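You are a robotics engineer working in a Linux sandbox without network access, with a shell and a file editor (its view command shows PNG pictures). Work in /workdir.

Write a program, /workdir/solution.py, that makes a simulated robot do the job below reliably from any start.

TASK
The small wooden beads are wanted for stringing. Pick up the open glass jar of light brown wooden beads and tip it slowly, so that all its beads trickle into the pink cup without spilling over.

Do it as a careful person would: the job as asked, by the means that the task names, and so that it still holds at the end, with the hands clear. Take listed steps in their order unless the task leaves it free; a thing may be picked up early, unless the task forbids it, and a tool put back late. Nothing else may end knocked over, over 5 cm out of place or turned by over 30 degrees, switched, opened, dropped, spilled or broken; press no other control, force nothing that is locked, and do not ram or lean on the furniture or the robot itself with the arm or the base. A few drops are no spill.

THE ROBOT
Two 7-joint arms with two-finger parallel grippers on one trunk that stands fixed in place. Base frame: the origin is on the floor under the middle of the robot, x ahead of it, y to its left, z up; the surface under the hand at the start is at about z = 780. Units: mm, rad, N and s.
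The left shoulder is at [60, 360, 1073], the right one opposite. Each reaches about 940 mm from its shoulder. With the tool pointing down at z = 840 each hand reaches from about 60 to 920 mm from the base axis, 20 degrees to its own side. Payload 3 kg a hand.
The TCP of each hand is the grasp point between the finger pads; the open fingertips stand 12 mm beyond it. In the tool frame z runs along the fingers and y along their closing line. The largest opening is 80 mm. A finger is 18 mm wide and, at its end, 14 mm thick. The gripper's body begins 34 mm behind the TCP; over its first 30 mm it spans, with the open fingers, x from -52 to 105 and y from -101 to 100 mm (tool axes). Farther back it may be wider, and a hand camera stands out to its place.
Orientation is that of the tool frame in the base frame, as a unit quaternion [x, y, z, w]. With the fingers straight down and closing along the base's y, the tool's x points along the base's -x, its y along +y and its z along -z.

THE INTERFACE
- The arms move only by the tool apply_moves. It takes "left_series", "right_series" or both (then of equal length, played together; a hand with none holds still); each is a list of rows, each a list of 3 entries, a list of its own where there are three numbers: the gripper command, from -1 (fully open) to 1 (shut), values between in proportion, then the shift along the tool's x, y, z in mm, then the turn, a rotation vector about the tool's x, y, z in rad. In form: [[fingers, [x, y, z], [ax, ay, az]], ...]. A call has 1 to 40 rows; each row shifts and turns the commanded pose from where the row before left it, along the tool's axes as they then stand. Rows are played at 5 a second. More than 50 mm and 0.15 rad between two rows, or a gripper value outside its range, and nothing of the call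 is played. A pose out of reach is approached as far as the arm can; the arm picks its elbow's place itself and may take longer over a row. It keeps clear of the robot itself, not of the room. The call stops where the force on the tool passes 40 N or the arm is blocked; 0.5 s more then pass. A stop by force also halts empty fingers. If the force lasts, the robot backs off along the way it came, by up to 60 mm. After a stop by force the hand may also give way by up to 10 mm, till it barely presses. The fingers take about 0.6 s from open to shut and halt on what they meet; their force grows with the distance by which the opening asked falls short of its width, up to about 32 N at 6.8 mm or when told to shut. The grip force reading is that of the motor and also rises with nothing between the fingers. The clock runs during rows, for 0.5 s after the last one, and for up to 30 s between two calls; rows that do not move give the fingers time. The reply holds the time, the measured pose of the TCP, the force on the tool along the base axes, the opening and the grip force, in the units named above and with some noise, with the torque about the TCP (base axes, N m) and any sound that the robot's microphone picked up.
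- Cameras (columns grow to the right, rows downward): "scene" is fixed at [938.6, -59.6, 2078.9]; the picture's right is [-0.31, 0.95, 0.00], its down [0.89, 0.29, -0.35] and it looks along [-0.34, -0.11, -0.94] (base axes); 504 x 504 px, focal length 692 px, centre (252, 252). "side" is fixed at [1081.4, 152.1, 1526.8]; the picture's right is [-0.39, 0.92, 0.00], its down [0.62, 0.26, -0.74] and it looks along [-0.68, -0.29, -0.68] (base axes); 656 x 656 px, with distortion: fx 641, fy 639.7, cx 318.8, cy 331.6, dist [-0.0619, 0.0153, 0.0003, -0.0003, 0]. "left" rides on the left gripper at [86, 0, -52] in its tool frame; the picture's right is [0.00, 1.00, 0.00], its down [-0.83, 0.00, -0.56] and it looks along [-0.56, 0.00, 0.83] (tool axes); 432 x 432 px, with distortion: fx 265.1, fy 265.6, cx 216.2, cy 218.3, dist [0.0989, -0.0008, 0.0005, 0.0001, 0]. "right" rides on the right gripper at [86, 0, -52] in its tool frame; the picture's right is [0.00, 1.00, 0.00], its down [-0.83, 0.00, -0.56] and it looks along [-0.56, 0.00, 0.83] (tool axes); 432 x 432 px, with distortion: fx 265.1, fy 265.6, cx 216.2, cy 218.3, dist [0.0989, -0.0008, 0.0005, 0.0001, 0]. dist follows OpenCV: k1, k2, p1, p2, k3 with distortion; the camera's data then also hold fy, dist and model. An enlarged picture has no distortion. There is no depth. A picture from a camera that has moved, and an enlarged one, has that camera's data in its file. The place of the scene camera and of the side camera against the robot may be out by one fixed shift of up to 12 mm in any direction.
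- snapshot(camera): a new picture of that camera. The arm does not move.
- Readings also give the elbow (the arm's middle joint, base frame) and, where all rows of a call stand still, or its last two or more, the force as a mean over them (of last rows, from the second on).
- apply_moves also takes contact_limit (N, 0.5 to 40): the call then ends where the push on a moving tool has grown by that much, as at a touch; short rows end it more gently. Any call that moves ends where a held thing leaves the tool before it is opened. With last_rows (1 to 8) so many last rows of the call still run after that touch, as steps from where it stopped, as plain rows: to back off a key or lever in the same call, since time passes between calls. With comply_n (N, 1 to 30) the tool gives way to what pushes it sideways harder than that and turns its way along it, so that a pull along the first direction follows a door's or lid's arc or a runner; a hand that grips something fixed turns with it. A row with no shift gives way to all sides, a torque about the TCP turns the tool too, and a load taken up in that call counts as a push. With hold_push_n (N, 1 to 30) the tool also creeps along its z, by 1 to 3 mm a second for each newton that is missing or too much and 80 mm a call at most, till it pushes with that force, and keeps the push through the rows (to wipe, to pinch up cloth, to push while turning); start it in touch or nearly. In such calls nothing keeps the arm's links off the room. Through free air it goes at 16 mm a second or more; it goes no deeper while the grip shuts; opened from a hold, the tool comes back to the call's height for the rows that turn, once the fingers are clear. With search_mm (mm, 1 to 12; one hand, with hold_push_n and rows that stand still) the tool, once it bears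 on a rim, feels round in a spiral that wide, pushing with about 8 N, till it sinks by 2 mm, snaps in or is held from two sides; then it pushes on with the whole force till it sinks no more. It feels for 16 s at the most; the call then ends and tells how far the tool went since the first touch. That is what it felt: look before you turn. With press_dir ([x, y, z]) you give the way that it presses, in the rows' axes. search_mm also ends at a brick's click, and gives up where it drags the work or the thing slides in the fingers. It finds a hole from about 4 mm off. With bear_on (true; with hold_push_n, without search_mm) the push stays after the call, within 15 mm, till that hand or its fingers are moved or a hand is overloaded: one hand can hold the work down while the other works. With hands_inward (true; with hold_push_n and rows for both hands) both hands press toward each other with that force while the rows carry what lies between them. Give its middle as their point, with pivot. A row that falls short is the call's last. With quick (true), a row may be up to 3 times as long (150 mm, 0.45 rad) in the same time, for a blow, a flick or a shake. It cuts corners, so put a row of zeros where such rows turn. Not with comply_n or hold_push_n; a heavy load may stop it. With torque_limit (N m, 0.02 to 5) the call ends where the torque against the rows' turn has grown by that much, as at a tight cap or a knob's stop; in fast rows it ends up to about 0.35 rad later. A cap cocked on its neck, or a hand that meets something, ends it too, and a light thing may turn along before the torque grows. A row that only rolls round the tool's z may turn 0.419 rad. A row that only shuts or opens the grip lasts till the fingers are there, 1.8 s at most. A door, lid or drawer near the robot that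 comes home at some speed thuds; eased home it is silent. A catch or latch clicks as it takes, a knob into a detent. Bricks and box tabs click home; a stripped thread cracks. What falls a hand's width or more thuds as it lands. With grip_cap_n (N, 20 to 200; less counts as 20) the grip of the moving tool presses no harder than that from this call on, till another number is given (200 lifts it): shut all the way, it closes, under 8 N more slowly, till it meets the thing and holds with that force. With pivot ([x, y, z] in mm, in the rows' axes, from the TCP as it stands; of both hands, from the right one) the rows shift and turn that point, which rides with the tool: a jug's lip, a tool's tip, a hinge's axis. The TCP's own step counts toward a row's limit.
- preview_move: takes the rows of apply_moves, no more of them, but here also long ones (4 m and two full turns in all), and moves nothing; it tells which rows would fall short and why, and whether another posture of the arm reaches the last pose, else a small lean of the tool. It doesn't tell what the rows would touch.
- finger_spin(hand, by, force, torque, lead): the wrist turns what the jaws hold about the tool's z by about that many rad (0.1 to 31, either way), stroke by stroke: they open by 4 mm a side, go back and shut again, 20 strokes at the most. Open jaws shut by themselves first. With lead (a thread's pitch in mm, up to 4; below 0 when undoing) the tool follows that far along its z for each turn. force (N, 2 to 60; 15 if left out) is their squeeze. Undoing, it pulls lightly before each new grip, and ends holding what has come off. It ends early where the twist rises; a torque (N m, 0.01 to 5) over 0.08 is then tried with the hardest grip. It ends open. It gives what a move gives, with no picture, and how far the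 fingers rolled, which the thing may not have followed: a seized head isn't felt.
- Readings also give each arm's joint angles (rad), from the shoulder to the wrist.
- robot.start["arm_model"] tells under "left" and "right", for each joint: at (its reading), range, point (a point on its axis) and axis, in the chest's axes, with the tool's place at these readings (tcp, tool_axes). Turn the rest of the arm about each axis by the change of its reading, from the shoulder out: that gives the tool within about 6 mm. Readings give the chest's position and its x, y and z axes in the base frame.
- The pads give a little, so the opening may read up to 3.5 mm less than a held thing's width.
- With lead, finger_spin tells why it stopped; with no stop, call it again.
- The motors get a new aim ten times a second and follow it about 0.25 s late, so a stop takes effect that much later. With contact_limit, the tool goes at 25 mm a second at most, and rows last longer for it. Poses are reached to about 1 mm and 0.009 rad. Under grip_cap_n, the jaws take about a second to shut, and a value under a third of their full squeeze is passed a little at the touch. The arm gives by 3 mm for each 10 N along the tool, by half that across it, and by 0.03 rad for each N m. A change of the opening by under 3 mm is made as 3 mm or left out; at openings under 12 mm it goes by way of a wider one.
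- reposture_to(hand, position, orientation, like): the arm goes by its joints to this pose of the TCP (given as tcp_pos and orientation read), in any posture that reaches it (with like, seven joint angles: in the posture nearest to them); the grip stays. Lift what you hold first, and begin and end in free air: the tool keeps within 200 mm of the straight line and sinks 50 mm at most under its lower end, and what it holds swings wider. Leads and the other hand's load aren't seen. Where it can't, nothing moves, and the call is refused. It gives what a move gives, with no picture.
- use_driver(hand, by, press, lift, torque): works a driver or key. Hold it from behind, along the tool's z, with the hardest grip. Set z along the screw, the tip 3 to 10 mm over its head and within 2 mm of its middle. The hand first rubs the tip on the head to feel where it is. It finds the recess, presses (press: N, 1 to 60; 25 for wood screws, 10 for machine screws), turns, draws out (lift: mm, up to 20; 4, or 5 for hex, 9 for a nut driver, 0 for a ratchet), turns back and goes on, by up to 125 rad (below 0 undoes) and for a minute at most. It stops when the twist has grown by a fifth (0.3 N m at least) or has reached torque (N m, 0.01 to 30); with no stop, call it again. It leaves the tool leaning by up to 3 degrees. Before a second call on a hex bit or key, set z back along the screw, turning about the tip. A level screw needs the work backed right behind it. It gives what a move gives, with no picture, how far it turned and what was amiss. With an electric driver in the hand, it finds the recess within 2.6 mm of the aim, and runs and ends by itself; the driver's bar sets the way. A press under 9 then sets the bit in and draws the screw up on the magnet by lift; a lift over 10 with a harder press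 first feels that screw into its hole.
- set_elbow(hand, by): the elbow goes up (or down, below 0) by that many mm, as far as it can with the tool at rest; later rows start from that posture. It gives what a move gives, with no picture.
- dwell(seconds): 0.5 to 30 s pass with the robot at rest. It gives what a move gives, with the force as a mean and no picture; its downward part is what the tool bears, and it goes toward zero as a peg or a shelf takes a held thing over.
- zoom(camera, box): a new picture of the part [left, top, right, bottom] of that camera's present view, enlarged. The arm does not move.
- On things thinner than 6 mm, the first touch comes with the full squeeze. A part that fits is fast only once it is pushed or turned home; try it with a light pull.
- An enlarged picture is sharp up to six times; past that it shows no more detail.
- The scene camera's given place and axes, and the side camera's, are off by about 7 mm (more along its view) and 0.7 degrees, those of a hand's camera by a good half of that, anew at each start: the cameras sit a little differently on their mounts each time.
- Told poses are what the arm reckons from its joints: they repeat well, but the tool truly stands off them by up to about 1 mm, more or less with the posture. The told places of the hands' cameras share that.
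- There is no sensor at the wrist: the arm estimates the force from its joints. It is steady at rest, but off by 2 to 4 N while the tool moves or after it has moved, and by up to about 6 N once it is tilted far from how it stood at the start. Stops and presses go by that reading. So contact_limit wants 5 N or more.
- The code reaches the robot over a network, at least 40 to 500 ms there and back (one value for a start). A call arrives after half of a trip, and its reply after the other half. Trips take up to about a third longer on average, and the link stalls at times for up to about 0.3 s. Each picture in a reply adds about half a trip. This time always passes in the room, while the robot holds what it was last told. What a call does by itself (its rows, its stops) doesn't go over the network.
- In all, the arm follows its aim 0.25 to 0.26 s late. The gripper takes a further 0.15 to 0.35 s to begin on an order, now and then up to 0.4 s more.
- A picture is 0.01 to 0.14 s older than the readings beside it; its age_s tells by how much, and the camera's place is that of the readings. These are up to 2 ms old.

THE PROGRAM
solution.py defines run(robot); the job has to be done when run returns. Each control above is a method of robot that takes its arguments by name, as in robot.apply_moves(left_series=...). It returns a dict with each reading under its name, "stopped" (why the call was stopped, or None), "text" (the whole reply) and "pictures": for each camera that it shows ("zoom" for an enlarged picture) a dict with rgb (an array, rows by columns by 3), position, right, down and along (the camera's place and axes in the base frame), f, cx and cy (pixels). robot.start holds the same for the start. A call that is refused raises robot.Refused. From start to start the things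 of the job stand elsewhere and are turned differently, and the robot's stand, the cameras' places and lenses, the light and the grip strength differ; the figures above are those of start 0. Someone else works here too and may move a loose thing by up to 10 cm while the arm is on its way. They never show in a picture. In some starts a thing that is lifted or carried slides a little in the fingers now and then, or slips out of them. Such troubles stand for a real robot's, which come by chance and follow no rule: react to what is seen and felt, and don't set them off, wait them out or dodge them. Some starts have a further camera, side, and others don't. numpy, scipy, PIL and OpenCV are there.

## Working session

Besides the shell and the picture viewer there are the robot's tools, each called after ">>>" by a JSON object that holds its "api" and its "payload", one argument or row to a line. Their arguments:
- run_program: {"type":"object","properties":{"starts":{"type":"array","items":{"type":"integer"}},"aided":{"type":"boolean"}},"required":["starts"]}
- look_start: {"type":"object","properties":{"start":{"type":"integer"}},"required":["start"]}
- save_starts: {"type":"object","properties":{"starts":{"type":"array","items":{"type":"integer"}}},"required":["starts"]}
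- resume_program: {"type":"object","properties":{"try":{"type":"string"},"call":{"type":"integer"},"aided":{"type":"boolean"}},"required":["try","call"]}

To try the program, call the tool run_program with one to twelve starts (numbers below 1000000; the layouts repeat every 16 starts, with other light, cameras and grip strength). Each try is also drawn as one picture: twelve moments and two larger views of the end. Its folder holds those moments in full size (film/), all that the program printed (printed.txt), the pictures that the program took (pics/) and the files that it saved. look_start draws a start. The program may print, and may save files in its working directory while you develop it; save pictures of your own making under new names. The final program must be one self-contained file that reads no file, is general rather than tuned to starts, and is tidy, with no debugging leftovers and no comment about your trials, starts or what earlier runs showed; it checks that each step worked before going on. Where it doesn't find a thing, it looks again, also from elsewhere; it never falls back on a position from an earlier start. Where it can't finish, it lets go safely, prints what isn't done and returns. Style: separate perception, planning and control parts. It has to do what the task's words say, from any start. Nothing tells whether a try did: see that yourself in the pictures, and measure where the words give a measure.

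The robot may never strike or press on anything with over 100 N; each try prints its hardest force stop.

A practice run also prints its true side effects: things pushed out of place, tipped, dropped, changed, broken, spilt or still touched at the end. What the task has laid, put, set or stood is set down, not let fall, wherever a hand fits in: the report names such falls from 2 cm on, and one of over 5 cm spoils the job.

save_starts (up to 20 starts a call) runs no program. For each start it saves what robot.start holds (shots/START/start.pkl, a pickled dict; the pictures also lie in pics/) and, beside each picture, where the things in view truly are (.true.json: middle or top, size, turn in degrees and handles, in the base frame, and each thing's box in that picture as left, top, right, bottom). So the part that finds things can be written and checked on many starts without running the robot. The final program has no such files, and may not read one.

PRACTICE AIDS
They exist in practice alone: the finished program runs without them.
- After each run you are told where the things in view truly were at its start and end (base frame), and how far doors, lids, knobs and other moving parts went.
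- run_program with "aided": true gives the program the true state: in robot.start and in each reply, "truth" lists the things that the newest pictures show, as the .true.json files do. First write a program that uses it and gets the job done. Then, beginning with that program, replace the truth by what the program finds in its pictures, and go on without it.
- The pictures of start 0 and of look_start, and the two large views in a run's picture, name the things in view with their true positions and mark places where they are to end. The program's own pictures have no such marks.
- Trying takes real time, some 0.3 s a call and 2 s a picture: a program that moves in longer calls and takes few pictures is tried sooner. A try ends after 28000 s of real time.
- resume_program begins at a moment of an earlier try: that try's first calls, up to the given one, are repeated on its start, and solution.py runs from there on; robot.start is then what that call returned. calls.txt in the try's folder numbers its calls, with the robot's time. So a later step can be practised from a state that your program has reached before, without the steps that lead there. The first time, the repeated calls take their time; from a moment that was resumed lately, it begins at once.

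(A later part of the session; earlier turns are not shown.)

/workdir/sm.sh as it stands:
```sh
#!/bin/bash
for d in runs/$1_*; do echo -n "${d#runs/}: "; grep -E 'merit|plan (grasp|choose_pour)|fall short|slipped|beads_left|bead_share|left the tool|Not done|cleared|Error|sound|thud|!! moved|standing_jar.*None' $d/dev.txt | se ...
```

```bash
cd /workdir && cat src/f_plan.py
```

```text
# ----------------------------------------------------------------------------------------
# Planning
# ----------------------------------------------------------------------------------------

GRIP_HEIGHT, GRIP_SHORT, GRIP_PITCH = 62.0, 6.0, np.radians(15.0)
# Where the hand stops to look on its way to the jar: (back from the grip, above it).
APPROACH = ((200.0, 230.0), (160.0, 100.0), (115.0, 25.0), (62.0, 0.0))
SIDE_POSTURE = np.array([0.1, 0.5, 0.1, 2.0, 1.8, 1.1, 0.5])
CARRY_HEIGHT = 40.0
LAST_TILT_DEG = 150.0
# The low point of the jar's lip over the tilt: how far short of the cup's middle, how high over the table.
LIP_TILTS_DEG = (0.0, 25.0, 45.0, 60.0, 75.0, 90.0, 105.0, 125.0, 150.0)
LIP_SHORT = (78.0, 62.0, 42.0, 24.0, 14.0, 12.0, 12.0, 10.0, 5.0)
LIP_HEIGHT = (138.0, 134.0, 127.0, 119.0, 109.0, 98.0, 91.0, 90.0, 93.0)


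def box_points(centre, half, axes=np.eye(3), step=9.0):
    """Points on the faces of a box."""
    ticks = [np.linspace(-h, h, int(2 * h / step) + 2) for h in half]
    points = np.array(list(itertools.product(*ticks)))
    return np.array(centre) + points[np.isclose(np.abs(points), half).any(axis=1)] @ axes


HAND_POINTS = np.vstack([
    box_points((0, 0, -67), (28, 102, 33)),
    box_points((-41, 0, -52), (11, 17, 20)),
    box_points((92, 0, -61), (14, 14, 12), np.array([[0, 1, 0], [-0.83, 0, -0.56], [-0.56, 0, 0.83]])),
    box_points((0, 0, -115), (25, 102, 15), step=14.0),
    round_body(np.arange(-205.0, -99.0, 15.0), [48.0] * 8, 16),
    *[box_points((0, side * 45, 3), (9, 7, 9)) for side in (-1, 1)],
    *[box_points((0, side * 55, -20), (10, 11, 14)) for side in (-1, 1)],
])
JAR_POINTS = round_body(np.linspace(0, JAR_HEIGHT, 15), np.interp(np.linspace(0, JAR_HEIGHT, 15), *JAR_PROFILE))


def planned_hold():
    """The jar's pose in the tool as it is taken: from the side, the fingers dipping a little."""
    fingers = np.array([np.cos(GRIP_PITCH), 0.0, -np.sin(GRIP_PITCH)])
    closing = np.array([0.0, -1.0, 0.0])
    tool_in_jar = Pose(np.array([-GRIP_SHORT, 0.0, GRIP_HEIGHT]),
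                       np.column_stack([np.cross(closing, fingers), closing, fingers]))
    return tool_in_jar.inverse()


def approach_pose(xy, heading, back=0.0, above=0.0):
    return (standing_jar(xy, heading) @ planned_hold().inverse()).shifted(UP * above - level(heading) * back)


def between(start, goal, shares):
    swing = turn_vector(goal.rot @ start.rot.T)
    return [Pose(start.pos + (goal.pos - start.pos) * share, turn(swing * share) @ start.rot) for share in shares]


def gap(start, goal):
    """The distance and the angle from one pose to another."""
    return np.linalg.norm(goal.pos - start.pos), np.linalg.norm(turn_vector(goal.rot @ start.rot.T))


def subdivide(poses, step=35.0, swing=0.2):
    """The path through poses in steps no longer than given."""
    path = [poses[0]]
    for goal in poses[1:]:
        distance, angle = gap(path[-1], goal)
        count = int(np.ceil(max(distance / step, angle / swing, 1.0)))
        path += between(path[-1], goal, np.arange(1, count + 1) / count)
    return path


def cup_clearance(points, xy):
    height = points[..., 2] - TABLE_Z
    wall = np.interp(height, [0.0, CUP_HEIGHT], [CUP_FOOT_RADIUS, CUP_RIM_RADIUS])
    outside, above = np.linalg.norm(points[..., :2] - xy, axis=-1) - wall, height - CUP_HEIGHT
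    return np.minimum(np.maximum(outside, above), 0.0) + np.hypot(np.maximum(outside, 0.0), np.maximum(above, 0.0))


class Arm:
    """Kinematics of one arm; it follows a path with the least joint motion, as its controller does."""

    STRAIGHT_ELBOW, STRAIGHT_WRIST = 0.47, 0.0
    LINK_RADIUS = 70.0

    def __init__(self, start, side):
        model = start["arm_model"][side]
        chest = Pose(np.array(start["chest position"], float), np.array(start["chest axes"], float).T)
        self.rest = np.array(model["at"], float)
        self.limits = np.array(model["range"], float)
        self.limits[3, 0], self.limits[5, 0] = self.STRAIGHT_ELBOW, self.STRAIGHT_WRIST
        self.points = chest.apply(model["point"])
        axes = np.array(model["axis"], float) @ chest.rot.T
        self.axes = axes / np.linalg.norm(axes, axis=1, keepdims=True)
        self.tool = chest @ Pose(np.array(model["tcp"], float), np.array(model["tool_axes"], float).T)

    def bearing(self, xy):
        """The heading from the shoulder to a place."""
        return np.arctan2(xy[1] - self.points[0, 1], xy[0] - self.points[0, 0])

    def forward(self, joints):
        """The tool's pose, and a point on each joint's axis with that axis."""
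        link, points, axes = Pose(np.zeros(3), np.eye(3)), [], []
        for point, axis, spin in zip(self.points, self.axes, turn(self.axes * (joints - self.rest)[:, None])):
            points.append(link.apply(point))
            axes.append(link.rot @ axis)
            link = link @ Pose(point - spin @ point, spin)
        return link @ self.tool, np.array(points), np.array(axes)

    def solve(self, goal, joints, rounds=8):
        """Joint angles near the given ones that reach goal, or None."""
        for _ in range(rounds):
            tool, points, axes = self.forward(joints)
            error = np.concatenate([(goal.pos - tool.pos) / 300.0, turn_vector(goal.rot @ tool.rot.T)])
            size = np.linalg.norm(error)
            if size < 3e-3:
                return joints
            jacobian = np.vstack([np.cross(axes, tool.pos - points).T / 300.0, axes.T])
            step = np.linalg.solve(jacobian @ jacobian.T + 1e-3 * np.eye(6), error * min(1.0, 0.4 / size))
            joints = np.clip(joints + jacobian.T @ step, *self.limits.T)
        return None

    def follow(self, path, joints):
        """The joint angles along a path, or None where it leaves the arm's reach."""
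        track = []
        for goal in path:
            joints = self.solve(goal, joints)
            if joints is None:
                return None
            track.append(joints)
        return np.array(track)

    def margin(self, track):
        return np.minimum(track - self.limits[:, 0], self.limits[:, 1] - track).min()

    def spine(self, joints):
        """Points along the forearm and the wrist."""
        tool, points, _ = self.forward(joints)
        return np.vstack([np.linspace(points[3], points[4], 6), tool.apply([[0.0, 0.0, -220.0]])])


class Pour(namedtuple("Pour", "heading skew swing rise")):
    """A way to tip the jar over the cup.

    The hand starts along heading and the jar tips toward heading + skew. That direction
    swings on by swing as the tilt grows, so that the wrist's roll does most of the work.
    rise lifts the early part over things that stand near.
    """

    def jar_pose(self, cup, tilt_deg):
        heading = self.heading + self.swing * np.clip((tilt_deg - 30.0) / (LAST_TILT_DEG - 30.0), 0.0, 1.0)
        toward = level(heading + self.skew)
        rot = turn(np.cross(UP, toward) * np.radians(tilt_deg)) @ turn(UP * heading)
        height = np.interp(tilt_deg, LIP_TILTS_DEG, LIP_HEIGHT) + np.interp(tilt_deg, [20.0, 90.0], [self.rise, 0.0])
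        lip = on_table(cup, height) - toward * np.interp(tilt_deg, LIP_TILTS_DEG, LIP_SHORT)
        return Pose(lip - rot @ (level(self.skew) * LIP_RADIUS + UP * JAR_HEIGHT), rot)

    def tool_stops(self, tool, hold, cup):
        """The tool's whole way: from where it is to the cup, and on to the last tilt."""
        tilts = [self.jar_pose(cup, tilt) @ hold.inverse() for tilt in np.linspace(0.0, LAST_TILT_DEG, 20)]
        return carry_stops(tool, tilts[0]) + tilts[1:]


def carry_stops(start, goal):
    """Up first or down last, so that the way between two poses is level."""
    height = max(start.pos[2], goal.pos[2])
    return [start, start.shifted(UP * (height - start.pos[2])), goal.shifted(UP * (height - goal.pos[2])), goal]


class Planner:
    """Chooses among ways to take, tip and stand the jar, by room to the things and to the joints' limits."""

    GOOD_MERIT = 4.0

    def __init__(self, arm, room):
        self.arm, self.room = arm, room

    def rate(self, stops, joints, cup, hold=None):
        """The merit, 0 to 5, of a path of the tool; 0 where it won't do."""
        path = subdivide(stops)
        shape = HAND_POINTS if hold is None else np.vstack([HAND_POINTS, hold.apply(JAR_POINTS)])
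        points = np.array([pose.apply(shape) for pose in path])
        known = min(cup_clearance(points, cup).min() + (0.0 if hold is None else 6.0),
                    points[:, :len(HAND_POINTS), 2].min() - TABLE_Z + 12.0)
        track = self.arm.follow(path, joints) if known > 10.0 else None
        if track is None:
            return 0.0
        spine = np.array([self.arm.spine(joints) for joints in track[::2]])
        known = min(known, cup_clearance(spine, cup).min() - Arm.LINK_RADIUS)
        margin = self.arm.margin(track)
        if known < 10.0 or margin < 0.08:
            return 0.0
        mapped = self.room.clearance(points[:, ::3])
        room = min(mapped.min(), self.room.clearance(spine).min() - Arm.LINK_RADIUS)
        return (min(known / 20.0, 1.0) + 2.0 * np.clip(room / 25.0, 0.0, 1.0) + min(margin / 0.4, 1.0)
                + np.exp(-200.0 * (mapped < 5.0).mean()))

    def grasp(self, jar, cup, shunned):
        """The hand's heading for taking the jar, unlike the shunned ones if it can be, and the arm's first posture."""
        options = []
        for offset_deg in np.arange(-100.0, -9.0, 5.0):
            heading = self.arm.bearing(jar) + np.radians(offset_deg)
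            stops = [approach_pose(jar, heading, *stop) for stop in (*APPROACH, (0.0, 0.0), (0.0, CARRY_HEIGHT))]
            posture = self.arm.solve(stops[0], SIDE_POSTURE, rounds=60)
            if posture is not None:
                merit = self.rate(stops, posture, cup) * (1.0 - abs(offset_deg + 42.0) / 1000.0)
                likeness = sum(abs(heading - other) < np.radians(12.0) for other in shunned)
                options.append((merit * 0.75 ** likeness, (heading, posture)))
        return self.ranked(options, "there is no way to take the jar from the side")[0]

    def pours(self, tool, joints, hold, cup):
        """The ways to carry the held jar to the cup and tip it, best first."""
        options = []
        for rise in (0.0, 45.0, 90.0):
            for offset, skew, swing in itertools.product((-20, -35, -50, -65, -80), (-25, -35, -45, -55, -65),
                                                         (-10, -35, -60, -85, -110)):
                pour = Pour(self.arm.bearing(cup) + np.radians(offset), np.radians(skew), np.radians(swing), rise)
                merit = self.rate(pour.tool_stops(tool, hold, cup), joints, cup, hold)
                options.append((merit * (1.0 - (2 * rise + abs(skew + 45) - swing / 10) / 1000.0), pour))
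            if max(option[0] for option in options) > self.GOOD_MERIT:
                break
        return self.ranked(options, "there is no way to tip the jar over the cup")

    def place(self, tool, joints, hold, cup, home):
        """The jar's pose on the table, as near to its pose at home as there is room."""
        options = []
        for offset in sorted(grid_offsets(90.0, 22.0), key=np.linalg.norm):
            for veer in np.radians([0.0, -15.0, 15.0]):
                jar = Pose(home.pos + offset, turn(UP * veer) @ home.rot)
                down = jar @ hold.inverse()
                merit = self.rate(carry_stops(tool, down.shifted(UP * CARRY_HEIGHT)) + [down], joints, cup, hold)
                options.append((merit * (1.0 - np.linalg.norm(offset) / 200.0 - abs(veer) / 3.0), jar))
            if max(option[0] for option in options) > self.GOOD_MERIT / 2:
                break
        return self.ranked(options, "there is no room to stand the jar back")[0]

    @staticmethod
    def ranked(options, complaint):
        choices = [choice for merit, choice in sorted(options, key=lambda option: -option[0]) if merit > 0.0]
        if not choices:
            raise Trouble(complaint)
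        return choices
```

```bash
cd /workdir && for s in 32 38 39; do echo "== $s"; tail -8 runs/012_start$s/dev.txt | cut -c1-400; tail -6 runs/012_start$s/calls.txt | cut -c1-300; done; cat z_dev.py
```

```text
== 32
   [69] measure_hold: score 0.40 slide [ 0.9  0.3 -1.6] pivot -3.0 tilt 1.2 true tilt 4 err(tool) [ 1.4  0.3 -2.4] (0.9s)
#70 apply_moves t=133.2 stop=None L=[816.2, -83.0, 850.3] F=[0.5, -0.2, -1.7] w=71.3 g=38.3 q=[0.38, 1.189, 0.195, 1.011, 2.108, 0.532, 0.653] 
   [71] measure_hold: score 0.38 slide [ 0.9  0.3 -1.6] pivot -3.0 tilt 0.1 true tilt 3 err(tool) [ 1.2  0.6 -1.9] (1.1s)
#72 apply_moves t=137.2 stop=None L=[816.9, -85.8, 843.1] F=[1.4, 0.7, 2.7] w=71.3 g=38.0 q=[0.387, 1.216, 0.194, 0.979, 2.105, 0.531, 0.656] 
#73 apply_moves t=139.6 stop=None L=[816.9, -85.8, 843.1] F=[1.7, 0.7, -2.3] w=80.0 g=0.1 q=[0.387, 1.216, 0.195, 0.979, 2.105, 0.531, 0.656] 
#74 apply_moves t=143.0 stop=None L=[721.2, 51.2, 1067.1] F=[2.6, -0.6, -2.4] w=80.0 g=0.1 q=[0.079, 0.358, 0.314, 1.88, 2.07, 0.63, 0.716] 
Not done: the left hand could not draw back.
END
69 130.4 s snapshot
70 133.2 s apply_moves
71 133.5 s snapshot
72 137.2 s apply_moves
73 139.6 s apply_moves
74 143.0 s apply_moves
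== 38
   [65] measure_hold: score 0.41 slide [ 0.7 -0.1 -0.2] pivot -1.5 tilt 0.2 true tilt 1 err(tool) [0.4 0.5 0. ] (1.0s)
#66 apply_moves t=118.2 stop=None L=[713.4, -89.9, 851.5] F=[-0.9, 0.4, -2.6] w=70.3 g=28.6 q=[0.328, 0.944, 0.202, 1.466, 1.892, 0.81, 0.641] 
   [67] measure_hold: score 0.41 slide [ 0.7 -0.1 -0.2] pivot -1.5 tilt 0.2 true tilt 1 err(tool) [ 0.1 -0.2 -0.4] (1.0s)
#68 apply_moves t=121.9 stop=None L=[713.3, -89.3, 842.2] F=[-2.1, -2.0, 3.5] w=70.3 g=29.1 q=[0.325, 0.967, 0.202, 1.45, 1.887, 0.826, 0.635] 
#69 apply_moves t=124.0 stop=None L=[713.3, -89.4, 842.2] F=[-2.1, -0.8, -1.3] w=79.9 g=0.0 q=[0.325, 0.967, 0.202, 1.45, 1.887, 0.822, 0.637] 
#70 apply_moves t=127.3 stop=None L=[671.5, 72.7, 1068.0] F=[-2.3, -2.1, -0.9] w=79.9 g=0.0 q=[0.08, 0.279, 0.178, 1.995, 1.681, 1.0, 0.894] 
Not done: the left hand could not draw back.
END
65 115.7 s snapshot
66 118.2 s apply_moves
67 118.4 s snapshot
68 121.9 s apply_moves
69 124.0 s apply_moves
70 127.3 s apply_moves
== 39
   [77] measure_hold: score 0.40 slide [ 1.  -0.3 -0.4] pivot -0.9 tilt 0.2 true tilt 1 err(tool) [ 0.5 -0.7 -1.2] (1.1s)
#78 apply_moves t=126.9 stop=None L=[814.4, 208.5, 851.1] F=[0.5, -0.9, -0.1] w=69.2 g=41.7 q=[0.016, 0.869, 0.063, 1.585, 1.986, 0.902, 0.616] 
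   [79] measure_hold: score 0.41 slide [ 1.  -0.3 -0.4] pivot -0.9 tilt 0.2 true tilt 1 err(tool) [ 0.8 -0.1 -1.5] (1.0s)
#80 apply_moves t=130.4 stop=None L=[814.0, 208.6, 842.3] F=[0.0, -1.8, 5.1] w=69.2 g=41.6 q=[0.012, 0.89, 0.061, 1.571, 1.979, 0.915, 0.614] 
#81 apply_moves t=132.7 stop=None L=[814.0, 208.5, 842.3] F=[0.8, -0.5, 0.2] w=80.0 g=0.0 q=[0.012, 0.89, 0.063, 1.571, 1.979, 0.911, 0.613] 
#82 apply_moves t=136.0 stop=None L=[713.4, 339.2, 1067.8] F=[1.7, -1.3, -1.0] w=80.0 g=0.0 q=[-0.168, 0.222, -0.01, 2.066, 1.7, 1.052, 0.88] 
Not done: the left hand could not draw back.
END
77 124.3 s snapshot
78 126.9 s apply_moves
79 127.0 s snapshot
80 130.4 s apply_moves
81 132.7 s apply_moves
82 136.0 s apply_moves


# ---- development hooks ----
import json as _json, time as _time, traceback as _tb
np.set_printoptions(precision=1, suppress=True, linewidth=200)
_state = {"truth": {}, "n": 0, "log": []}
_JAR, _CUP = "jar of wooden beads", "weighing cup"
import builtins as _b
_lines = []


def print(*a):
    line = " ".join(str(x) for x in a); _lines.append(line)
    if line.startswith(("Done", "Not done", "The ", "Trace", "   !!")):
        _b.print(line[:60] if line.startswith("Done") else line)


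class _Spy:
    def __init__(s, robot):
        s._r = robot; s.start = robot.start; s.Refused = robot.Refused
        s._truth(robot.start)

    def _truth(s, r):
        for o in r.get("truth", []) or []:
            old = _state["truth"].get(o["name"])
            if old and o["name"] != "lid" and not o["name"].endswith(("bead", "cord")) and (o["name"] != _JAR or _state.get("last", s.start)["left_gripper_width"] > 77) and np.linalg.norm(np.array(old["centre"]) - o["centre"]) > 2:
                print("   !! moved", o["name"], old["centre"], o["centre"])
            _state["truth"][o["name"]] = o

    def __getattr__(s, name):
        f = getattr(s._r, name)
        def call(**kw):
            r = f(**kw); _state["n"] += 1
            s._truth(r)
            extra = [x for x in r["text"].split("\n") if x and not x.startswith(("stopped", "left", "right", "chest", "clock", "truth"))]
            if name in ("snapshot", "zoom"):
                _state["log"].append(dict(n=_state["n"], name=name, camera=kw["camera"], truth=r.get("truth"), **{k: np.asarray(v).tolist() for k, v in _state.get("last", s.start).items() if k.startswith(("left_", "right_"))}))
            elif name == "preview_move":
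                print(f"#{_state['n']} preview", r["text"][:150])
            else:
                _state["last"] = r
                print(f"#{_state['n']} {name} t={r['clock']} stop={str(r['stopped'])[:60]} L={r['left_tcp_pos']} F={r['left_ft_force']} w={r['left_gripper_width']} g={r['left_grip_force']} q={r['left_joint angles']}", str(extra)[:300] if extra else "")
            return r
        return call


def _true(name):
    o = _state["truth"].get(name)
    return None if o is None else np.array(o["centre"])


def _wrap(name, show):
    f = globals()[name]
    def g(*a, **k):
        t = _time.process_time(); r = f(*a, **k)
        print(f"   [{_state['n']}] {name}:", show(r, *a), f"({_time.process_time() - t:.1f}s)")
        return r
    globals()[name] = g


def _err(xy, name):
    t = _true(name)
    return "" if t is None else f"err {xy - t[:2]}"


def _showhold(r, view, tool, hold, *a):
    jar = tool @ r[0]; rel = r[0] @ planned_hold().inverse(); t = _true(_JAR)
    return f"score {r[1]:.2f} slide {rel.pos} pivot {np.degrees(turn_vector(rel.rot))[1]:.1f} tilt {np.degrees(np.arccos(jar.rot[2,2])):.1f}" + ("" if t is None else f" true tilt {_state['truth'][_JAR].get('tilt')} err(tool) {(jar.apply(UP*49)-t)@tool.rot}")


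_wrap("find_cup", lambda r, *a: r and f"{r[0]} share {r[1]:.2f} {_err(r[0], _CUP)}")
_wrap("find_standing_jar", lambda r, v, near, reach: f"reach {reach} " + (f"{r[0]} score {r[1]:.2f} {_err(r[0], _JAR)}" if r else "None"))
_wrap("measure_camera_shift", lambda r, *a: f"{r[0]} score {r[1]:.2f}")
_wrap("measure_hold", _showhold)
_wrap("beads_left", lambda r, *a: f"{r:.0f}")
_wrap("bead_share", lambda r, *a: f"{r:.2f}")
_best = Planner.ranked
def _best2(options, complaint):
    print("   merit", round(max([o[0] for o in options], default=0), 2))
    return _best(options, complaint)
Planner.ranked = staticmethod(_best2)


def _wrapm(cls, name):
    f = getattr(cls, name)
    def g(*a, **k):
        t = _time.process_time(); r = f(*a, **k)
        print(f"   plan {name}:", r.pos if isinstance(r, Pose) else np.degrees(r[:3]).round().tolist() + [r[3]] if isinstance(r, Pour) else np.degrees(r[0]).round(), f"({_time.process_time() - t:.1f}s)")
        return r
    setattr(cls, name, g)


for _n in ("grasp", "place"):
    _wrapm(Planner, _n)
_wrapm(Job, "choose_pour")
_run = run


def run(robot):
    try:
        _run(_Spy(robot))
    except Exception:
        print(_tb.format_exc())
    print("END")
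    _json.dump(_state["log"], open("log.json", "w"))
    open("dev.txt", "w").write("\n".join(_lines) + "\n")
```

```bash
cd /workdir && for d in runs/012_start*; do echo "== $d"; grep -E "apply_moves" $d/dev.txt | grep -E "w=(79|80)" | tail -2 | cut -c1-130; done; ./sm.sh 012 | head -80
```

```text
== runs/012_start32
#73 apply_moves t=139.6 stop=None L=[816.9, -85.8, 843.1] F=[1.7, 0.7, -2.3] w=80.0 g=0.1 q=[0.387, 1.216, 0.195, 0.979, 2.105, 0.
#74 apply_moves t=143.0 stop=None L=[721.2, 51.2, 1067.1] F=[2.6, -0.6, -2.4] w=80.0 g=0.1 q=[0.079, 0.358, 0.314, 1.88, 2.07, 0.6
== runs/012_start33
#73 apply_moves t=128.3 stop=None L=[779.3, 181.9, 840.9] F=[-2.2, 2.2, 1.5] w=79.9 g=0.0 q=[0.028, 0.822, 0.086, 1.693, 2.004, 0.
#74 apply_moves t=131.6 stop=None L=[683.8, 315.0, 1071.3] F=[-2.2, 2.1, -0.4] w=79.9 g=0.1 q=[-0.15, 0.14, 0.005, 2.164, 1.691, 1
== runs/012_start34
#99 apply_moves t=153.6 stop=None L=[771.5, 219.6, 843.8] F=[4.8, -0.7, -1.4] w=80.0 g=0.0 q=[-0.012, 0.78, 0.07, 1.763, 2.025, 0.
#100 apply_moves t=156.9 stop=None L=[669.9, 349.0, 1071.9] F=[3.8, -0.4, 1.2] w=80.0 g=0.1 q=[-0.185, 0.101, -0.023, 2.213, 1.689
== runs/012_start35
#77 apply_moves t=133.6 stop=None L=[843.7, 92.9, 842.5] F=[-0.1, -2.2, 4.6] w=79.9 g=0.0 q=[0.145, 1.058, 0.106, 1.267, 1.861, 0.
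#78 apply_moves t=136.9 stop=None L=[760.3, 234.1, 1068.9] F=[0.3, -0.6, 2.7] w=79.9 g=0.2 q=[-0.068, 0.361, 0.08, 1.866, 1.672, 0
== runs/012_start36
#94 apply_moves t=170.4 stop=None L=[655.0, 178.3, 846.6] F=[1.0, 0.7, -0.5] w=79.9 g=0.1 q=[0.012, 0.581, 0.084, 2.138, 2.068, 1.
#95 apply_moves t=173.6 stop=None L=[566.4, 318.8, 1071.3] F=[1.7, 1.6, -1.8] w=79.9 g=0.0 q=[-0.171, -0.145, -0.058, 2.512, 1.625
== runs/012_start37
#69 apply_moves t=116.8 stop=None L=[604.6, 96.3, 841.7] F=[-2.9, 2.5, -2.9] w=80.0 g=0.0 q=[0.115, 0.559, 0.136, 2.196, 2.098, 1.
#70 apply_moves t=120.0 stop=None L=[535.9, 245.9, 1071.1] F=[-1.7, 2.8, -4.2] w=80.0 g=0.1 q=[-0.079, -0.211, -0.002, 2.578, 1.63
== runs/012_start38
#69 apply_moves t=124.0 stop=None L=[713.3, -89.4, 842.2] F=[-2.1, -0.8, -1.3] w=79.9 g=0.0 q=[0.325, 0.967, 0.202, 1.45, 1.887, 0
#70 apply_moves t=127.3 stop=None L=[671.5, 72.7, 1068.0] F=[-2.3, -2.1, -0.9] w=79.9 g=0.0 q=[0.08, 0.279, 0.178, 1.995, 1.681, 1
== runs/012_start39
#81 apply_moves t=132.7 stop=None L=[814.0, 208.5, 842.3] F=[0.8, -0.5, 0.2] w=80.0 g=0.0 q=[0.012, 0.89, 0.063, 1.571, 1.979, 0.9
#82 apply_moves t=136.0 stop=None L=[713.4, 339.2, 1067.8] F=[1.7, -1.3, -1.0] w=80.0 g=0.0 q=[-0.168, 0.222, -0.01, 2.066, 1.7, 1
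== runs/012_start40
#73 apply_moves t=121.9 stop=None L=[700.1, 8.4, 848.9] F=[-2.3, 0.2, 0.2] w=80.0 g=0.1 q=[0.176, 0.801, 0.201, 1.742, 1.983, 0.91
#74 apply_moves t=125.1 stop=None L=[641.2, 164.1, 1071.5] F=[-0.7, 0.4, -0.3] w=80.0 g=0.1 q=[-0.042, 0.12, 0.138, 2.204, 1.71, 1
== runs/012_start41
#69 apply_moves t=123.7 stop=None L=[659.7, 79.5, 845.1] F=[1.4, -4.6, 0.6] w=80.0 g=0.1 q=[0.159, 0.684, 0.077, 1.932, 1.82, 1.05
#70 apply_moves t=127.0 stop=None L=[620.2, 237.2, 1072.0] F=[0.7, -4.7, -0.7] w=80.0 g=0.1 q=[-0.035, 0.093, -0.052, 2.215, 1.47,
== runs/012_start42
#77 apply_moves t=138.9 stop=None L=[636.3, 22.7, 846.0] F=[0.4, 0.3, 0.4] w=80.0 g=0.0 q=[0.321, 0.695, 0.0, 1.962, 2.021, 1.147,
#78 apply_moves t=142.4 stop=None L=[592.7, 184.9, 1072.0] F=[1.4, 1.0, -0.2] w=80.0 g=0.1 q=[0.134, 0.038, -0.124, 2.327, 1.641, 
== runs/012_start45
#73 apply_moves t=133.1 stop=None L=[737.5, 103.5, 842.3] F=[-2.4, -0.4, 1.8] w=80.0 g=0.1 q=[0.061, 0.796, 0.171, 1.761, 2.004, 0
#74 apply_moves t=136.4 stop=None L=[655.7, 248.4, 1071.3] F=[-1.3, -1.4, 0.3] w=80.0 g=0.0 q=[-0.143, 0.094, 0.099, 2.232, 1.712,
012_start32:  m 4.92; grasp: -56 ; m 4.25; choose_pour: [-102, -25, -35, 0] ; [59] beads_left: 0 ; m 5;Not done: the left hand could not draw back.; pivot -3.0 tilt 0.1 true tilt 3 err(tool) [ 1.2  0.6 -1.9] 
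012_start33:  m 4.99; grasp: -55 ; m 4.62; choose_pour: [-87, -45, -85, 0] ; [59] beads_left: 0 ; m 5; [76] bead_share: 0.34 ; pivot -0.2 tilt 0.2 true tilt 0 err(tool) [-0.1 -0.1  0.3] 
012_start34:  m 4.99; grasp: -52 ; m 4.91; choose_pour: [-126, -45, -60, 0] ;#28 apply_moves t=36 stop=stopped in row 6 (left hand): the held thing left the tool; L=[738.7, 152.8, 888.4] F=[7.5, 1.2, 2.7] w=13.3 g=35.1 ;The jar slipped out of the fingers; looking for it.; !! moved jar of wooden beads [719, 142, 833] [728, 146, 829]; m 4.99; grasp: -58 ; m 4.95; choose_pour: [-126, -45, -60, 0] ; [83] beads_left: 0 ; m 5; [102] bead_share: 0.61 ; pivot -0.4 tilt 0.4 true tilt 0 err(tool) [ 0.6 -0.1 -0.4] 
012_start35:  m 4.99; grasp: -59 ; m 4.95; choose_pour: [-125, -45, -60, 0] ; [61] beads_left: 0 ; m 5; [80] bead_share: 0.62 ; pivot -0.3 tilt 0.6 true tilt 1 err(tool) [-0.6  0.1  0.1] 
012_start36:  m 4.99; grasp: -58 ; m 4.95; choose_pour: [-130, -45, -60, 0] ; [61] beads_left: 1337 ; [66] beads_left: 3056 ; [71] beads_left: 5055 ; [76] beads_left: 4968 ; m 5;Not done: some beads seem to be left in the jar.; pivot -1.0 tilt 0.4 true tilt 5 err(tool) [ 1.   0.9 -3.1] 
012_start37:  m 4.99; grasp: -66 ; m 4.5; choose_pour: [-72, -55, -85, 0] ; [57] beads_left: 0 ; m 5; [72] bead_share: 0.44 ; pivot -0.4 tilt 0.0 true tilt 0 err(tool) [-0.4 -0.2  0.1] 
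012_start38:  m 4.99; grasp: -75 ; m 4.94; choose_pour: [-111, -45, -85, 0] ; [57] beads_left: 0 ; m 5;Not done: the left hand could not draw back.; pivot -1.5 tilt 0.2 true tilt 1 err(tool) [ 0.1 -0.2 -0.4] 
012_start39:  m 4.99; grasp: -52 ; m 4.95; choose_pour: [-129, -45, -60, 0] ; [63] beads_left: 0 ; m 5;Not done: the left hand could not draw back.; pivot -0.9 tilt 0.2 true tilt 1 err(tool) [ 0.8 -0.1 -1.5] 
012_start40:  m 4.99; grasp: -70 ; m 4.92; choose_pour: [-130, -45, -60, 0] ; [59] beads_left: 0 ; m 5; [76] bead_share: 0.63 ; pivot -2.7 tilt 1.3 true tilt 1 err(tool) [ 1.4 -0.1 -0.7] 
012_start41:  m 4.96; grasp: -76 ; m 4.19; choose_pour: [-112, -25, -10, 0] ; [57] beads_left: 0 ; m 5; [72] bead_share: 0.30 ; pivot 1.2 tilt 0.2 true tilt 1 err(tool) [ 0.3  0.3 -0.8] 
012_start42:  m 4.99; grasp: -75 ; m 4.3; choose_pour: [-80, -55, -110, 0] ; [61] beads_left: 0 ; m 5; [80] bead_share: 0.80 ; pivot -4.6 tilt 0.0 true tilt 1 err(tool) [0.5 0.5 0.1] 
012_start45:  m 4.99; grasp: -61 ; m 4.3; choose_pour: [-108, -25, -10, 0] ; [59] beads_left: 0 ; m 5; [76] bead_share: 0.20 ; pivot -2.0 tilt 0.2 true tilt 2 err(tool) [ 1.2  0.1 -1. ] 
```

```bash
cd /workdir && grep -nE "beads_left|Not done|plan" runs/012_start36/dev.txt | cut -c1-200; tail -50 runs/012_start36/dev.txt | cut -c1-200; cat src/d_ring.py
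```

```text
8:   plan grasp: -58.0 (0.4s)
31:   plan choose_pour: [-130.0, -45.0, -60.0, 0.0] (3.7s)
72:   [61] beads_left: 1337 (0.0s)
79:   [66] beads_left: 3056 (0.0s)
86:   [71] beads_left: 5055 (0.0s)
93:   [76] beads_left: 4968 (0.0s)
98:   plan place: [657.9 173.7 780. ] (0.0s)
115:Not done: some beads seem to be left in the jar.
   [57] measure_hold: score 0.38 slide [ 0.7 -0.  -1. ] pivot -1.7 tilt 140.3 true tilt 136 err(tool) [-0.7 -0.7 -3.7] (1.1s)
   [58] find_cup: [ 455.3 -106.7] share 0.71 err [ 2.3 -0.7] (0.1s)
#59 apply_moves t=91.4 stop=None L=[453.0, -103.1, 920.0] F=[2.5, 1.5, -1.7] w=69.2 g=28.6 q=[0.253, 0.468, 0.374, 2.196, 1.833, 1.093, -2.33] 
#60 dwell t=93.5 stop=None L=[452.9, -103.2, 920.1] F=[2.5, 1.5, -1.7] w=69.2 g=28.8 q=[0.253, 0.468, 0.374, 2.196, 1.833, 1.093, -2.33] 
   [61] measure_hold: score 0.42 slide [-0.5 -0.4 -1.1] pivot -2.0 tilt 149.9 true tilt 145 err(tool) [-1.4 -0.6 -3.4] (0.9s)
   [61] beads_left: 1337 (0.0s)
#62 apply_moves t=97.5 stop=None L=[467.1, -116.4, 917.2] F=[0.1, 1.4, -2.1] w=69.2 g=29.1 q=[0.342, 0.417, 0.387, 2.15, 1.838, 0.771, -1.953] 
#63 preview every row is in reach
#64 apply_moves t=102.2 stop=None L=[450.5, -96.8, 917.1] F=[1.0, 0.2, -2.1] w=69.2 g=29.0 q=[0.223, 0.503, 0.372, 2.21, 1.855, 1.194, -2.489] 
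#65 dwell t=104.3 stop=None L=[450.5, -96.9, 917.3] F=[1.1, 0.2, -2.1] w=69.2 g=28.4 q=[0.223, 0.503, 0.372, 2.21, 1.857, 1.194, -2.489] 
   [66] measure_hold: score 0.16 slide [-0.5 -0.4 -1.1] pivot -2.0 tilt 157.6 true tilt 149 err(tool) [-4.2 -0.6 -3.9] (1.0s)
   [66] measure_hold: score 0.16 slide [-0.5 -0.4 -1.1] pivot -2.0 tilt 157.6 true tilt 149 err(tool) [-4.2 -0.6 -3.9] (2.6s)
   [66] beads_left: 3056 (0.0s)
#67 apply_moves t=111.7 stop=None L=[466.2, -116.6, 917.0] F=[0.4, 1.8, -1.3] w=69.2 g=29.0 q=[0.344, 0.414, 0.391, 2.154, 1.85, 0.757, -1.957] 
#68 preview every row is in reach
#69 apply_moves t=117.4 stop=None L=[447.0, -92.2, 915.9] F=[1.6, 1.8, -1.4] w=69.2 g=28.6 q=[0.192, 0.55, 0.375, 2.21, 1.857, 1.3, -2.616] 
#70 dwell t=119.5 stop=None L=[447.0, -92.5, 916.1] F=[1.5, 1.8, -1.4] w=69.2 g=27.9 q=[0.192, 0.55, 0.375, 2.21, 1.857, 1.3, -2.616] 
   [71] measure_hold: score 0.14 slide [-0.5 -0.4 -1.1] pivot -2.0 tilt 164.8 true tilt 157 err(tool) [-4.2 -0.7 -4.1] (0.9s)
   [71] measure_hold: score 0.14 slide [-0.5 -0.4 -1.1] pivot -2.0 tilt 164.8 true tilt 157 err(tool) [-4.2 -0.7 -4.1] (3.1s)
   [71] beads_left: 5055 (0.0s)
#72 apply_moves t=128.1 stop=None L=[467.1, -116.8, 917.3] F=[0.1, 0.2, -1.3] w=69.2 g=29.1 q=[0.337, 0.417, 0.394, 2.15, 1.847, 0.759, -1.962] 
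#73 preview every row is in reach
#74 apply_moves t=133.8 stop=None L=[447.1, -92.8, 915.4] F=[1.1, 1.7, -1.8] w=69.2 g=29.1 q=[0.192, 0.545, 0.379, 2.217, 1.874, 1.286, -2.62] 
#75 dwell t=136.0 stop=None L=[447.2, -92.9, 915.4] F=[1.1, 1.8, -1.9] w=69.2 g=29.1 q=[0.192, 0.545, 0.379, 2.217, 1.874, 1.286, -2.62] 
   [76] measure_hold: score 0.13 slide [-0.5 -0.4 -1.1] pivot -2.0 tilt 164.4 true tilt 156 err(tool) [-4.5 -0.4 -4.7] (0.7s)
   [76] measure_hold: score 0.13 slide [-0.5 -0.4 -1.1] pivot -2.0 tilt 164.4 true tilt 156 err(tool) [-4.5 -0.4 -4.7] (2.4s)
   [76] beads_left: 4968 (0.0s)
#77 apply_moves t=145.5 stop=None L=[501.6, -123.1, 909.4] F=[-0.1, -0.1, 0.0] w=69.2 g=28.8 q=[0.501, 0.456, 0.274, 2.002, 1.201, 0.564, -0.543] 
#78 apply_moves t=151.7 stop=None L=[559.8, -93.2, 881.9] F=[0.6, 0.4, -0.6] w=69.2 g=28.9 q=[0.316, 0.925, 0.171, 1.436, 1.126, 1.511, 0.791] 
   [79] measure_hold: score 0.36 slide [ 2.9  0.1 -1.3] pivot -1.8 tilt 0.5 true tilt 11 err(tool) [-1.  -0.2 -4.8] (0.8s)
   merit 5.0
   plan place: [657.9 173.7 780. ] (0.0s)
   [80] find_cup: [ 456.5 -105.5] share 1.00 err [3.5 0.5] (0.1s)
#81 apply_moves t=154.6 stop=None L=[580.9, -32.8, 881.6] F=[0.5, 0.5, -0.4] w=69.2 g=28.6 q=[0.223, 0.764, 0.159, 1.717, 1.297, 1.351, 0.703] 
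   [82] find_cup: [ 455.8 -105.4] share 1.00 err [2.8 0.6] (0.1s)
#83 apply_moves t=156.4 stop=None L=[607.1, 42.1, 881.5] F=[0.8, 1.1, -0.8] w=69.2 g=28.5 q=[0.112, 0.637, 0.15, 1.948, 1.545, 1.222, 0.576] 
   [84] find_cup: [ 455.6 -105.8] share 1.00 err [2.6 0.2] (0.1s)
#85 apply_moves t=158.2 stop=None L=[634.7, 118.5, 881.6] F=[1.4, 0.3, -1.3] w=69.2 g=28.0 q=[0.031, 0.543, 0.134, 2.1, 1.817, 1.105, 0.478] 
   [86] find_cup: [ 455.8 -105.6] share 1.00 err [2.8 0.4] (0.1s)
#87 apply_moves t=160.1 stop=None L=[655.2, 178.3, 879.1] F=[2.6, 1.4, -2.2] w=69.2 g=28.9 q=[-0.017, 0.504, 0.12, 2.169, 2.051, 1.035, 0.403] 
   [88] measure_hold: score 0.39 slide [-0.5  0.2  0.2] pivot -1.0 tilt 0.8 true tilt 6 err(tool) [ 0.9 -0.1 -3.6] (0.9s)
#89 apply_moves t=162.5 stop=None L=[654.6, 179.1, 853.3] F=[2.6, 2.1, -2.1] w=69.2 g=28.2 q=[0.017, 0.56, 0.082, 2.149, 2.066, 1.049, 0.361] 
   [90] measure_hold: score 0.40 slide [-0.5  0.2  0.2] pivot -1.0 tilt 0.4 true tilt 5 err(tool) [ 1.   0.9 -3.1] (0.9s)
#91 apply_moves t=165.8 stop=stopped in row 9 (left hand): the force on the tool changed  L=[655.3, 178.4, 846.6] F=[1.1, 0.2, -0.6] w=69.2 g=28.8 q=[0.014, 0.581, 0.084, 2.138, 2.066, 1.058, 0.363] 
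#92 apply_moves t=167.2 stop=stopped in row 4 (left hand): the force on the tool changed  L=[655.3, 178.4, 846.6] F=[1.5, 0.0, -0.3] w=69.2 g=28.6 q=[0.014, 0.581, 0.084, 2.138, 2.066, 1.058, 0.361] 
#93 apply_moves t=168.6 stop=stopped in row 4 (left hand): the force on the tool changed  L=[655.0, 178.3, 846.6] F=[1.2, 0.4, 0.1] w=69.2 g=28.5 q=[0.012, 0.581, 0.084, 2.138, 2.068, 1.058, 0.356] 
#94 apply_moves t=170.4 stop=None L=[655.0, 178.3, 846.6] F=[1.0, 0.7, -0.5] w=79.9 g=0.1 q=[0.012, 0.581, 0.084, 2.138, 2.068, 1.058, 0.356] 
#95 apply_moves t=173.6 stop=None L=[566.4, 318.8, 1071.3] F=[1.7, 1.6, -1.8] w=79.9 g=0.0 q=[-0.171, -0.145, -0.058, 2.512, 1.625, 1.161, 0.801] 
Not done: some beads seem to be left in the jar.
END


COLLAR = unit_circle(48) * COLLAR_RADIUS + UP * COLLAR_HEIGHT
# The jar's sharp circles: radius, height, the contrast that counts as strong, weight.
JAR_EDGES = ((27.3, 83.6, 0.4, 0.4), (29.8, 81.0, 0.4, 0.35), (27.4, JAR_HEIGHT, 0.12, 0.25))


def loop_normals(pixels):
    return unit_normals(np.roll(pixels, -1, axis=-2) - np.roll(pixels, 1, axis=-2))


def collar_score(view, warmth, collars):
    """0 to 1: how well a cold band between warm wood or beads follows each loop of points."""
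    pixels = view.project(collars)
    depth = np.maximum((collars - view.origin) @ view.axes[2], 1.0)
    reach = (1.4 * COLLAR_HALF_WIDTH * view.focal[0] / depth + 1.5)[..., None] * loop_normals(pixels)
    beside = np.minimum(read_pixels(warmth, pixels + reach, -1.0), read_pixels(warmth, pixels - reach, -1.0))
    return np.tanh(np.maximum(beside - read_pixels(warmth, pixels, 1.0), 0.0) / 0.04).mean(axis=-1)


def jar_edge_score(view, jars, blur):
    """0 to 1 for each pose of the jar: how well the picture's edges run along the jar's circles."""
    positions, rotations = np.array([jar.pos for jar in jars]), np.array([jar.rot.T for jar in jars])
    total = 0.0
    for radius, height, full, weight in JAR_EDGES:
        pixels = view.project((unit_circle(72) * radius + UP * height) @ rotations + positions[:, None])
        normals = loop_normals(pixels)
        strength = (view.edge_strength(pixels, normals, blur, full)
                    - view.edge_strength(pixels, normals[..., ::-1] * [1, -1], blur, full))
        seen = view.holds(pixels, blur).sum(axis=-1)
        total += weight * np.maximum(strength, 0.0).sum(axis=-1) / np.maximum(seen, 40)
    return total


def find_standing_jar(view, near, reach):
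    """The open jar upright on the table within reach of near, by its collar and rim: (xy, score) or None."""
    scale = view.pixels_per_mm(on_table(near, COLLAR_HEIGHT))
    warmth = view.warmth(np.clip(0.6 * scale, 0.7, 2.0))
    blur = float(np.clip(0.7 * scale, 1.0, 2.0))

    def score(places):
        jars = [standing_jar(place) for place in places]
        collars = np.array([jar.apply(COLLAR) for jar in jars])
        return collar_score(view, warmth, collars) + jar_edge_score(view, jars, blur)

    places = on_table(near) + grid_offsets(reach, 1.5)
    rough = np.concatenate([collar_score(view, warmth, part[:, None] + COLLAR[::2])
                            for part in np.array_split(places, 1 + len(places) // 4000)])
    places = places[np.argsort(-rough)[:600], :2]
    xy, best = climb(lambda place: score([place])[0], places[np.argsort(-score(places))[:3]], 1.0)
    return (xy, best) if best > 0.58 else None


def slid_hold(hold, slide):
    """The jar's pose in the tool after its collar moved (along the tool's x, y, z) and it pivoted between the pads."""
    collar = hold.apply(UP * COLLAR_HEIGHT)
    pivot = turn([0.0, np.radians(slide[3]), 0.0])
    return Pose(collar + slide[:3] - pivot @ collar, pivot) @ hold


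def measure_hold(view, tool, hold, span, gain):
    """The jar's pose in the tool, with the score of its edges.

    The search goes span mm about hold, which is kept unless another pose scores better by gain.
    """
    def score(slides, blur):
        doubt = np.linalg.norm(np.array(slides) * [0.003, 0.008, 0.003, 0.006], axis=1)
        return jar_edge_score(view, [tool @ slid_hold(hold, slide) for slide in slides], blur) - np.minimum(doubt, 0.08)

    ticks = np.arange(-span, span + 0.1, 1.5)
    slides = np.array(list(itertools.product(ticks, [0.0], ticks, ticks[::4] - ticks[::4].mean())))
    starts = np.vstack([np.zeros(4), slides[np.argsort(-score(slides, 2.5))[:5]]])
    slide, best = climb(lambda slide: score([slide], 1.5)[0], starts, 0.7)
    present = score([np.zeros(4)], 1.5)[0]
    return (slid_hold(hold, slide), best) if best > present + gain else (hold, present)


def beads_left(view, jar):
    """The area in mm2 of what looks like beads inside the held jar, seen against the room above the table."""
    inside = view.outline_mask(jar_body(jar, -2.0))
    beads = ndimage.binary_opening((view.warmth(1.0) > 0.13) & inside, iterations=3)
    return beads.sum() / view.pixels_per_mm(jar.apply(UP * JAR_HEIGHT / 2)) ** 2
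```

```bash
cd /workdir && ls runs/012_start36/pics | tr '\n' ' ' | cut -c1-1500; cat mont.py; P=runs/012_start36/pics; python3 mont.py view/m1.png 3 500 $(ls $P/*left.png | tail -12 | head -9)
```

```text
000_left.json 000_left.png 000_right.json 000_right.png 000_scene.json 000_scene.png 000_side.json 000_side.png 002_right.json 002_right.png 003_scene.json 003_scene.png 004_side.json 004_side.png 005_right.json 005_right.png 006_scene.json 006_scene.png 007_zoom.json 007_zoom.png 009_left.json 009_left.png 010_right.json 010_right.png 013_left.json 013_left.png 014_right.json 014_right.png 017_left.json 017_left.png 018_right.json 018_right.png 020_left.json 020_left.png 021_right.json 021_right.png 024_left.json 024_left.png 026_left.json 026_left.png 029_left.json 029_left.png 031_right.json 031_right.png 034_right.json 034_right.png 036_right.json 036_right.png 038_right.json 038_right.png 041_left.json 041_left.png 042_right.json 042_right.png 045_left.json 045_left.png 047_left.json 047_left.png 050_left.json 050_left.png 053_left.json 053_left.png 056_left.json 056_left.png 059_left.json 059_left.png 060_right.json 060_right.png 063_left.json 063_left.png 064_right.json 064_right.png 067_left.json 067_left.png 068_right.json 068_right.png 071_left.json 071_left.png 072_right.json 072_right.png 076_left.json 076_left.png 082_left.json 082_left.png 089_left.json 089_left.png 096_left.json 096_left.png 100_left.json 100_left.png 101_right.json 101_right.png 104_right.json 104_right.png 106_right.json 106_right.png 108_right.json 108_right.png 110_left.json 110_left.png 112_left.json 112_left.png 
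import sys,numpy as np,cv2
from PIL import Image
out,cols,size=sys.argv[1],int(sys.argv[2]),int(sys.argv[3])
ims=[]
for f in sys.argv[4:]:
    im=np.array(Image.open(f).convert('RGB'))
    s=size/max(im.shape[:2])
    im=cv2.resize(im,None,fx=s,fy=s,interpolation=cv2.INTER_AREA if s<1 else cv2.INTER_CUBIC)
    c=np.zeros((size,size,3),np.uint8); c[:im.shape[0],:im.shape[1]]=im[:size,:size]
    cv2.putText(c,'/'.join(f.split('/')[-3:]).replace('pics/','').replace('.png',''),(3,12),0,0.42,(255,0,0),1)
    ims.append(c)
while len(ims)%cols: ims.append(np.zeros_like(ims[0]))
Image.fromarray(np.vstack([np.hstack(ims[i:i+cols]) for i in range(0,len(ims),cols)])).save(out)
```

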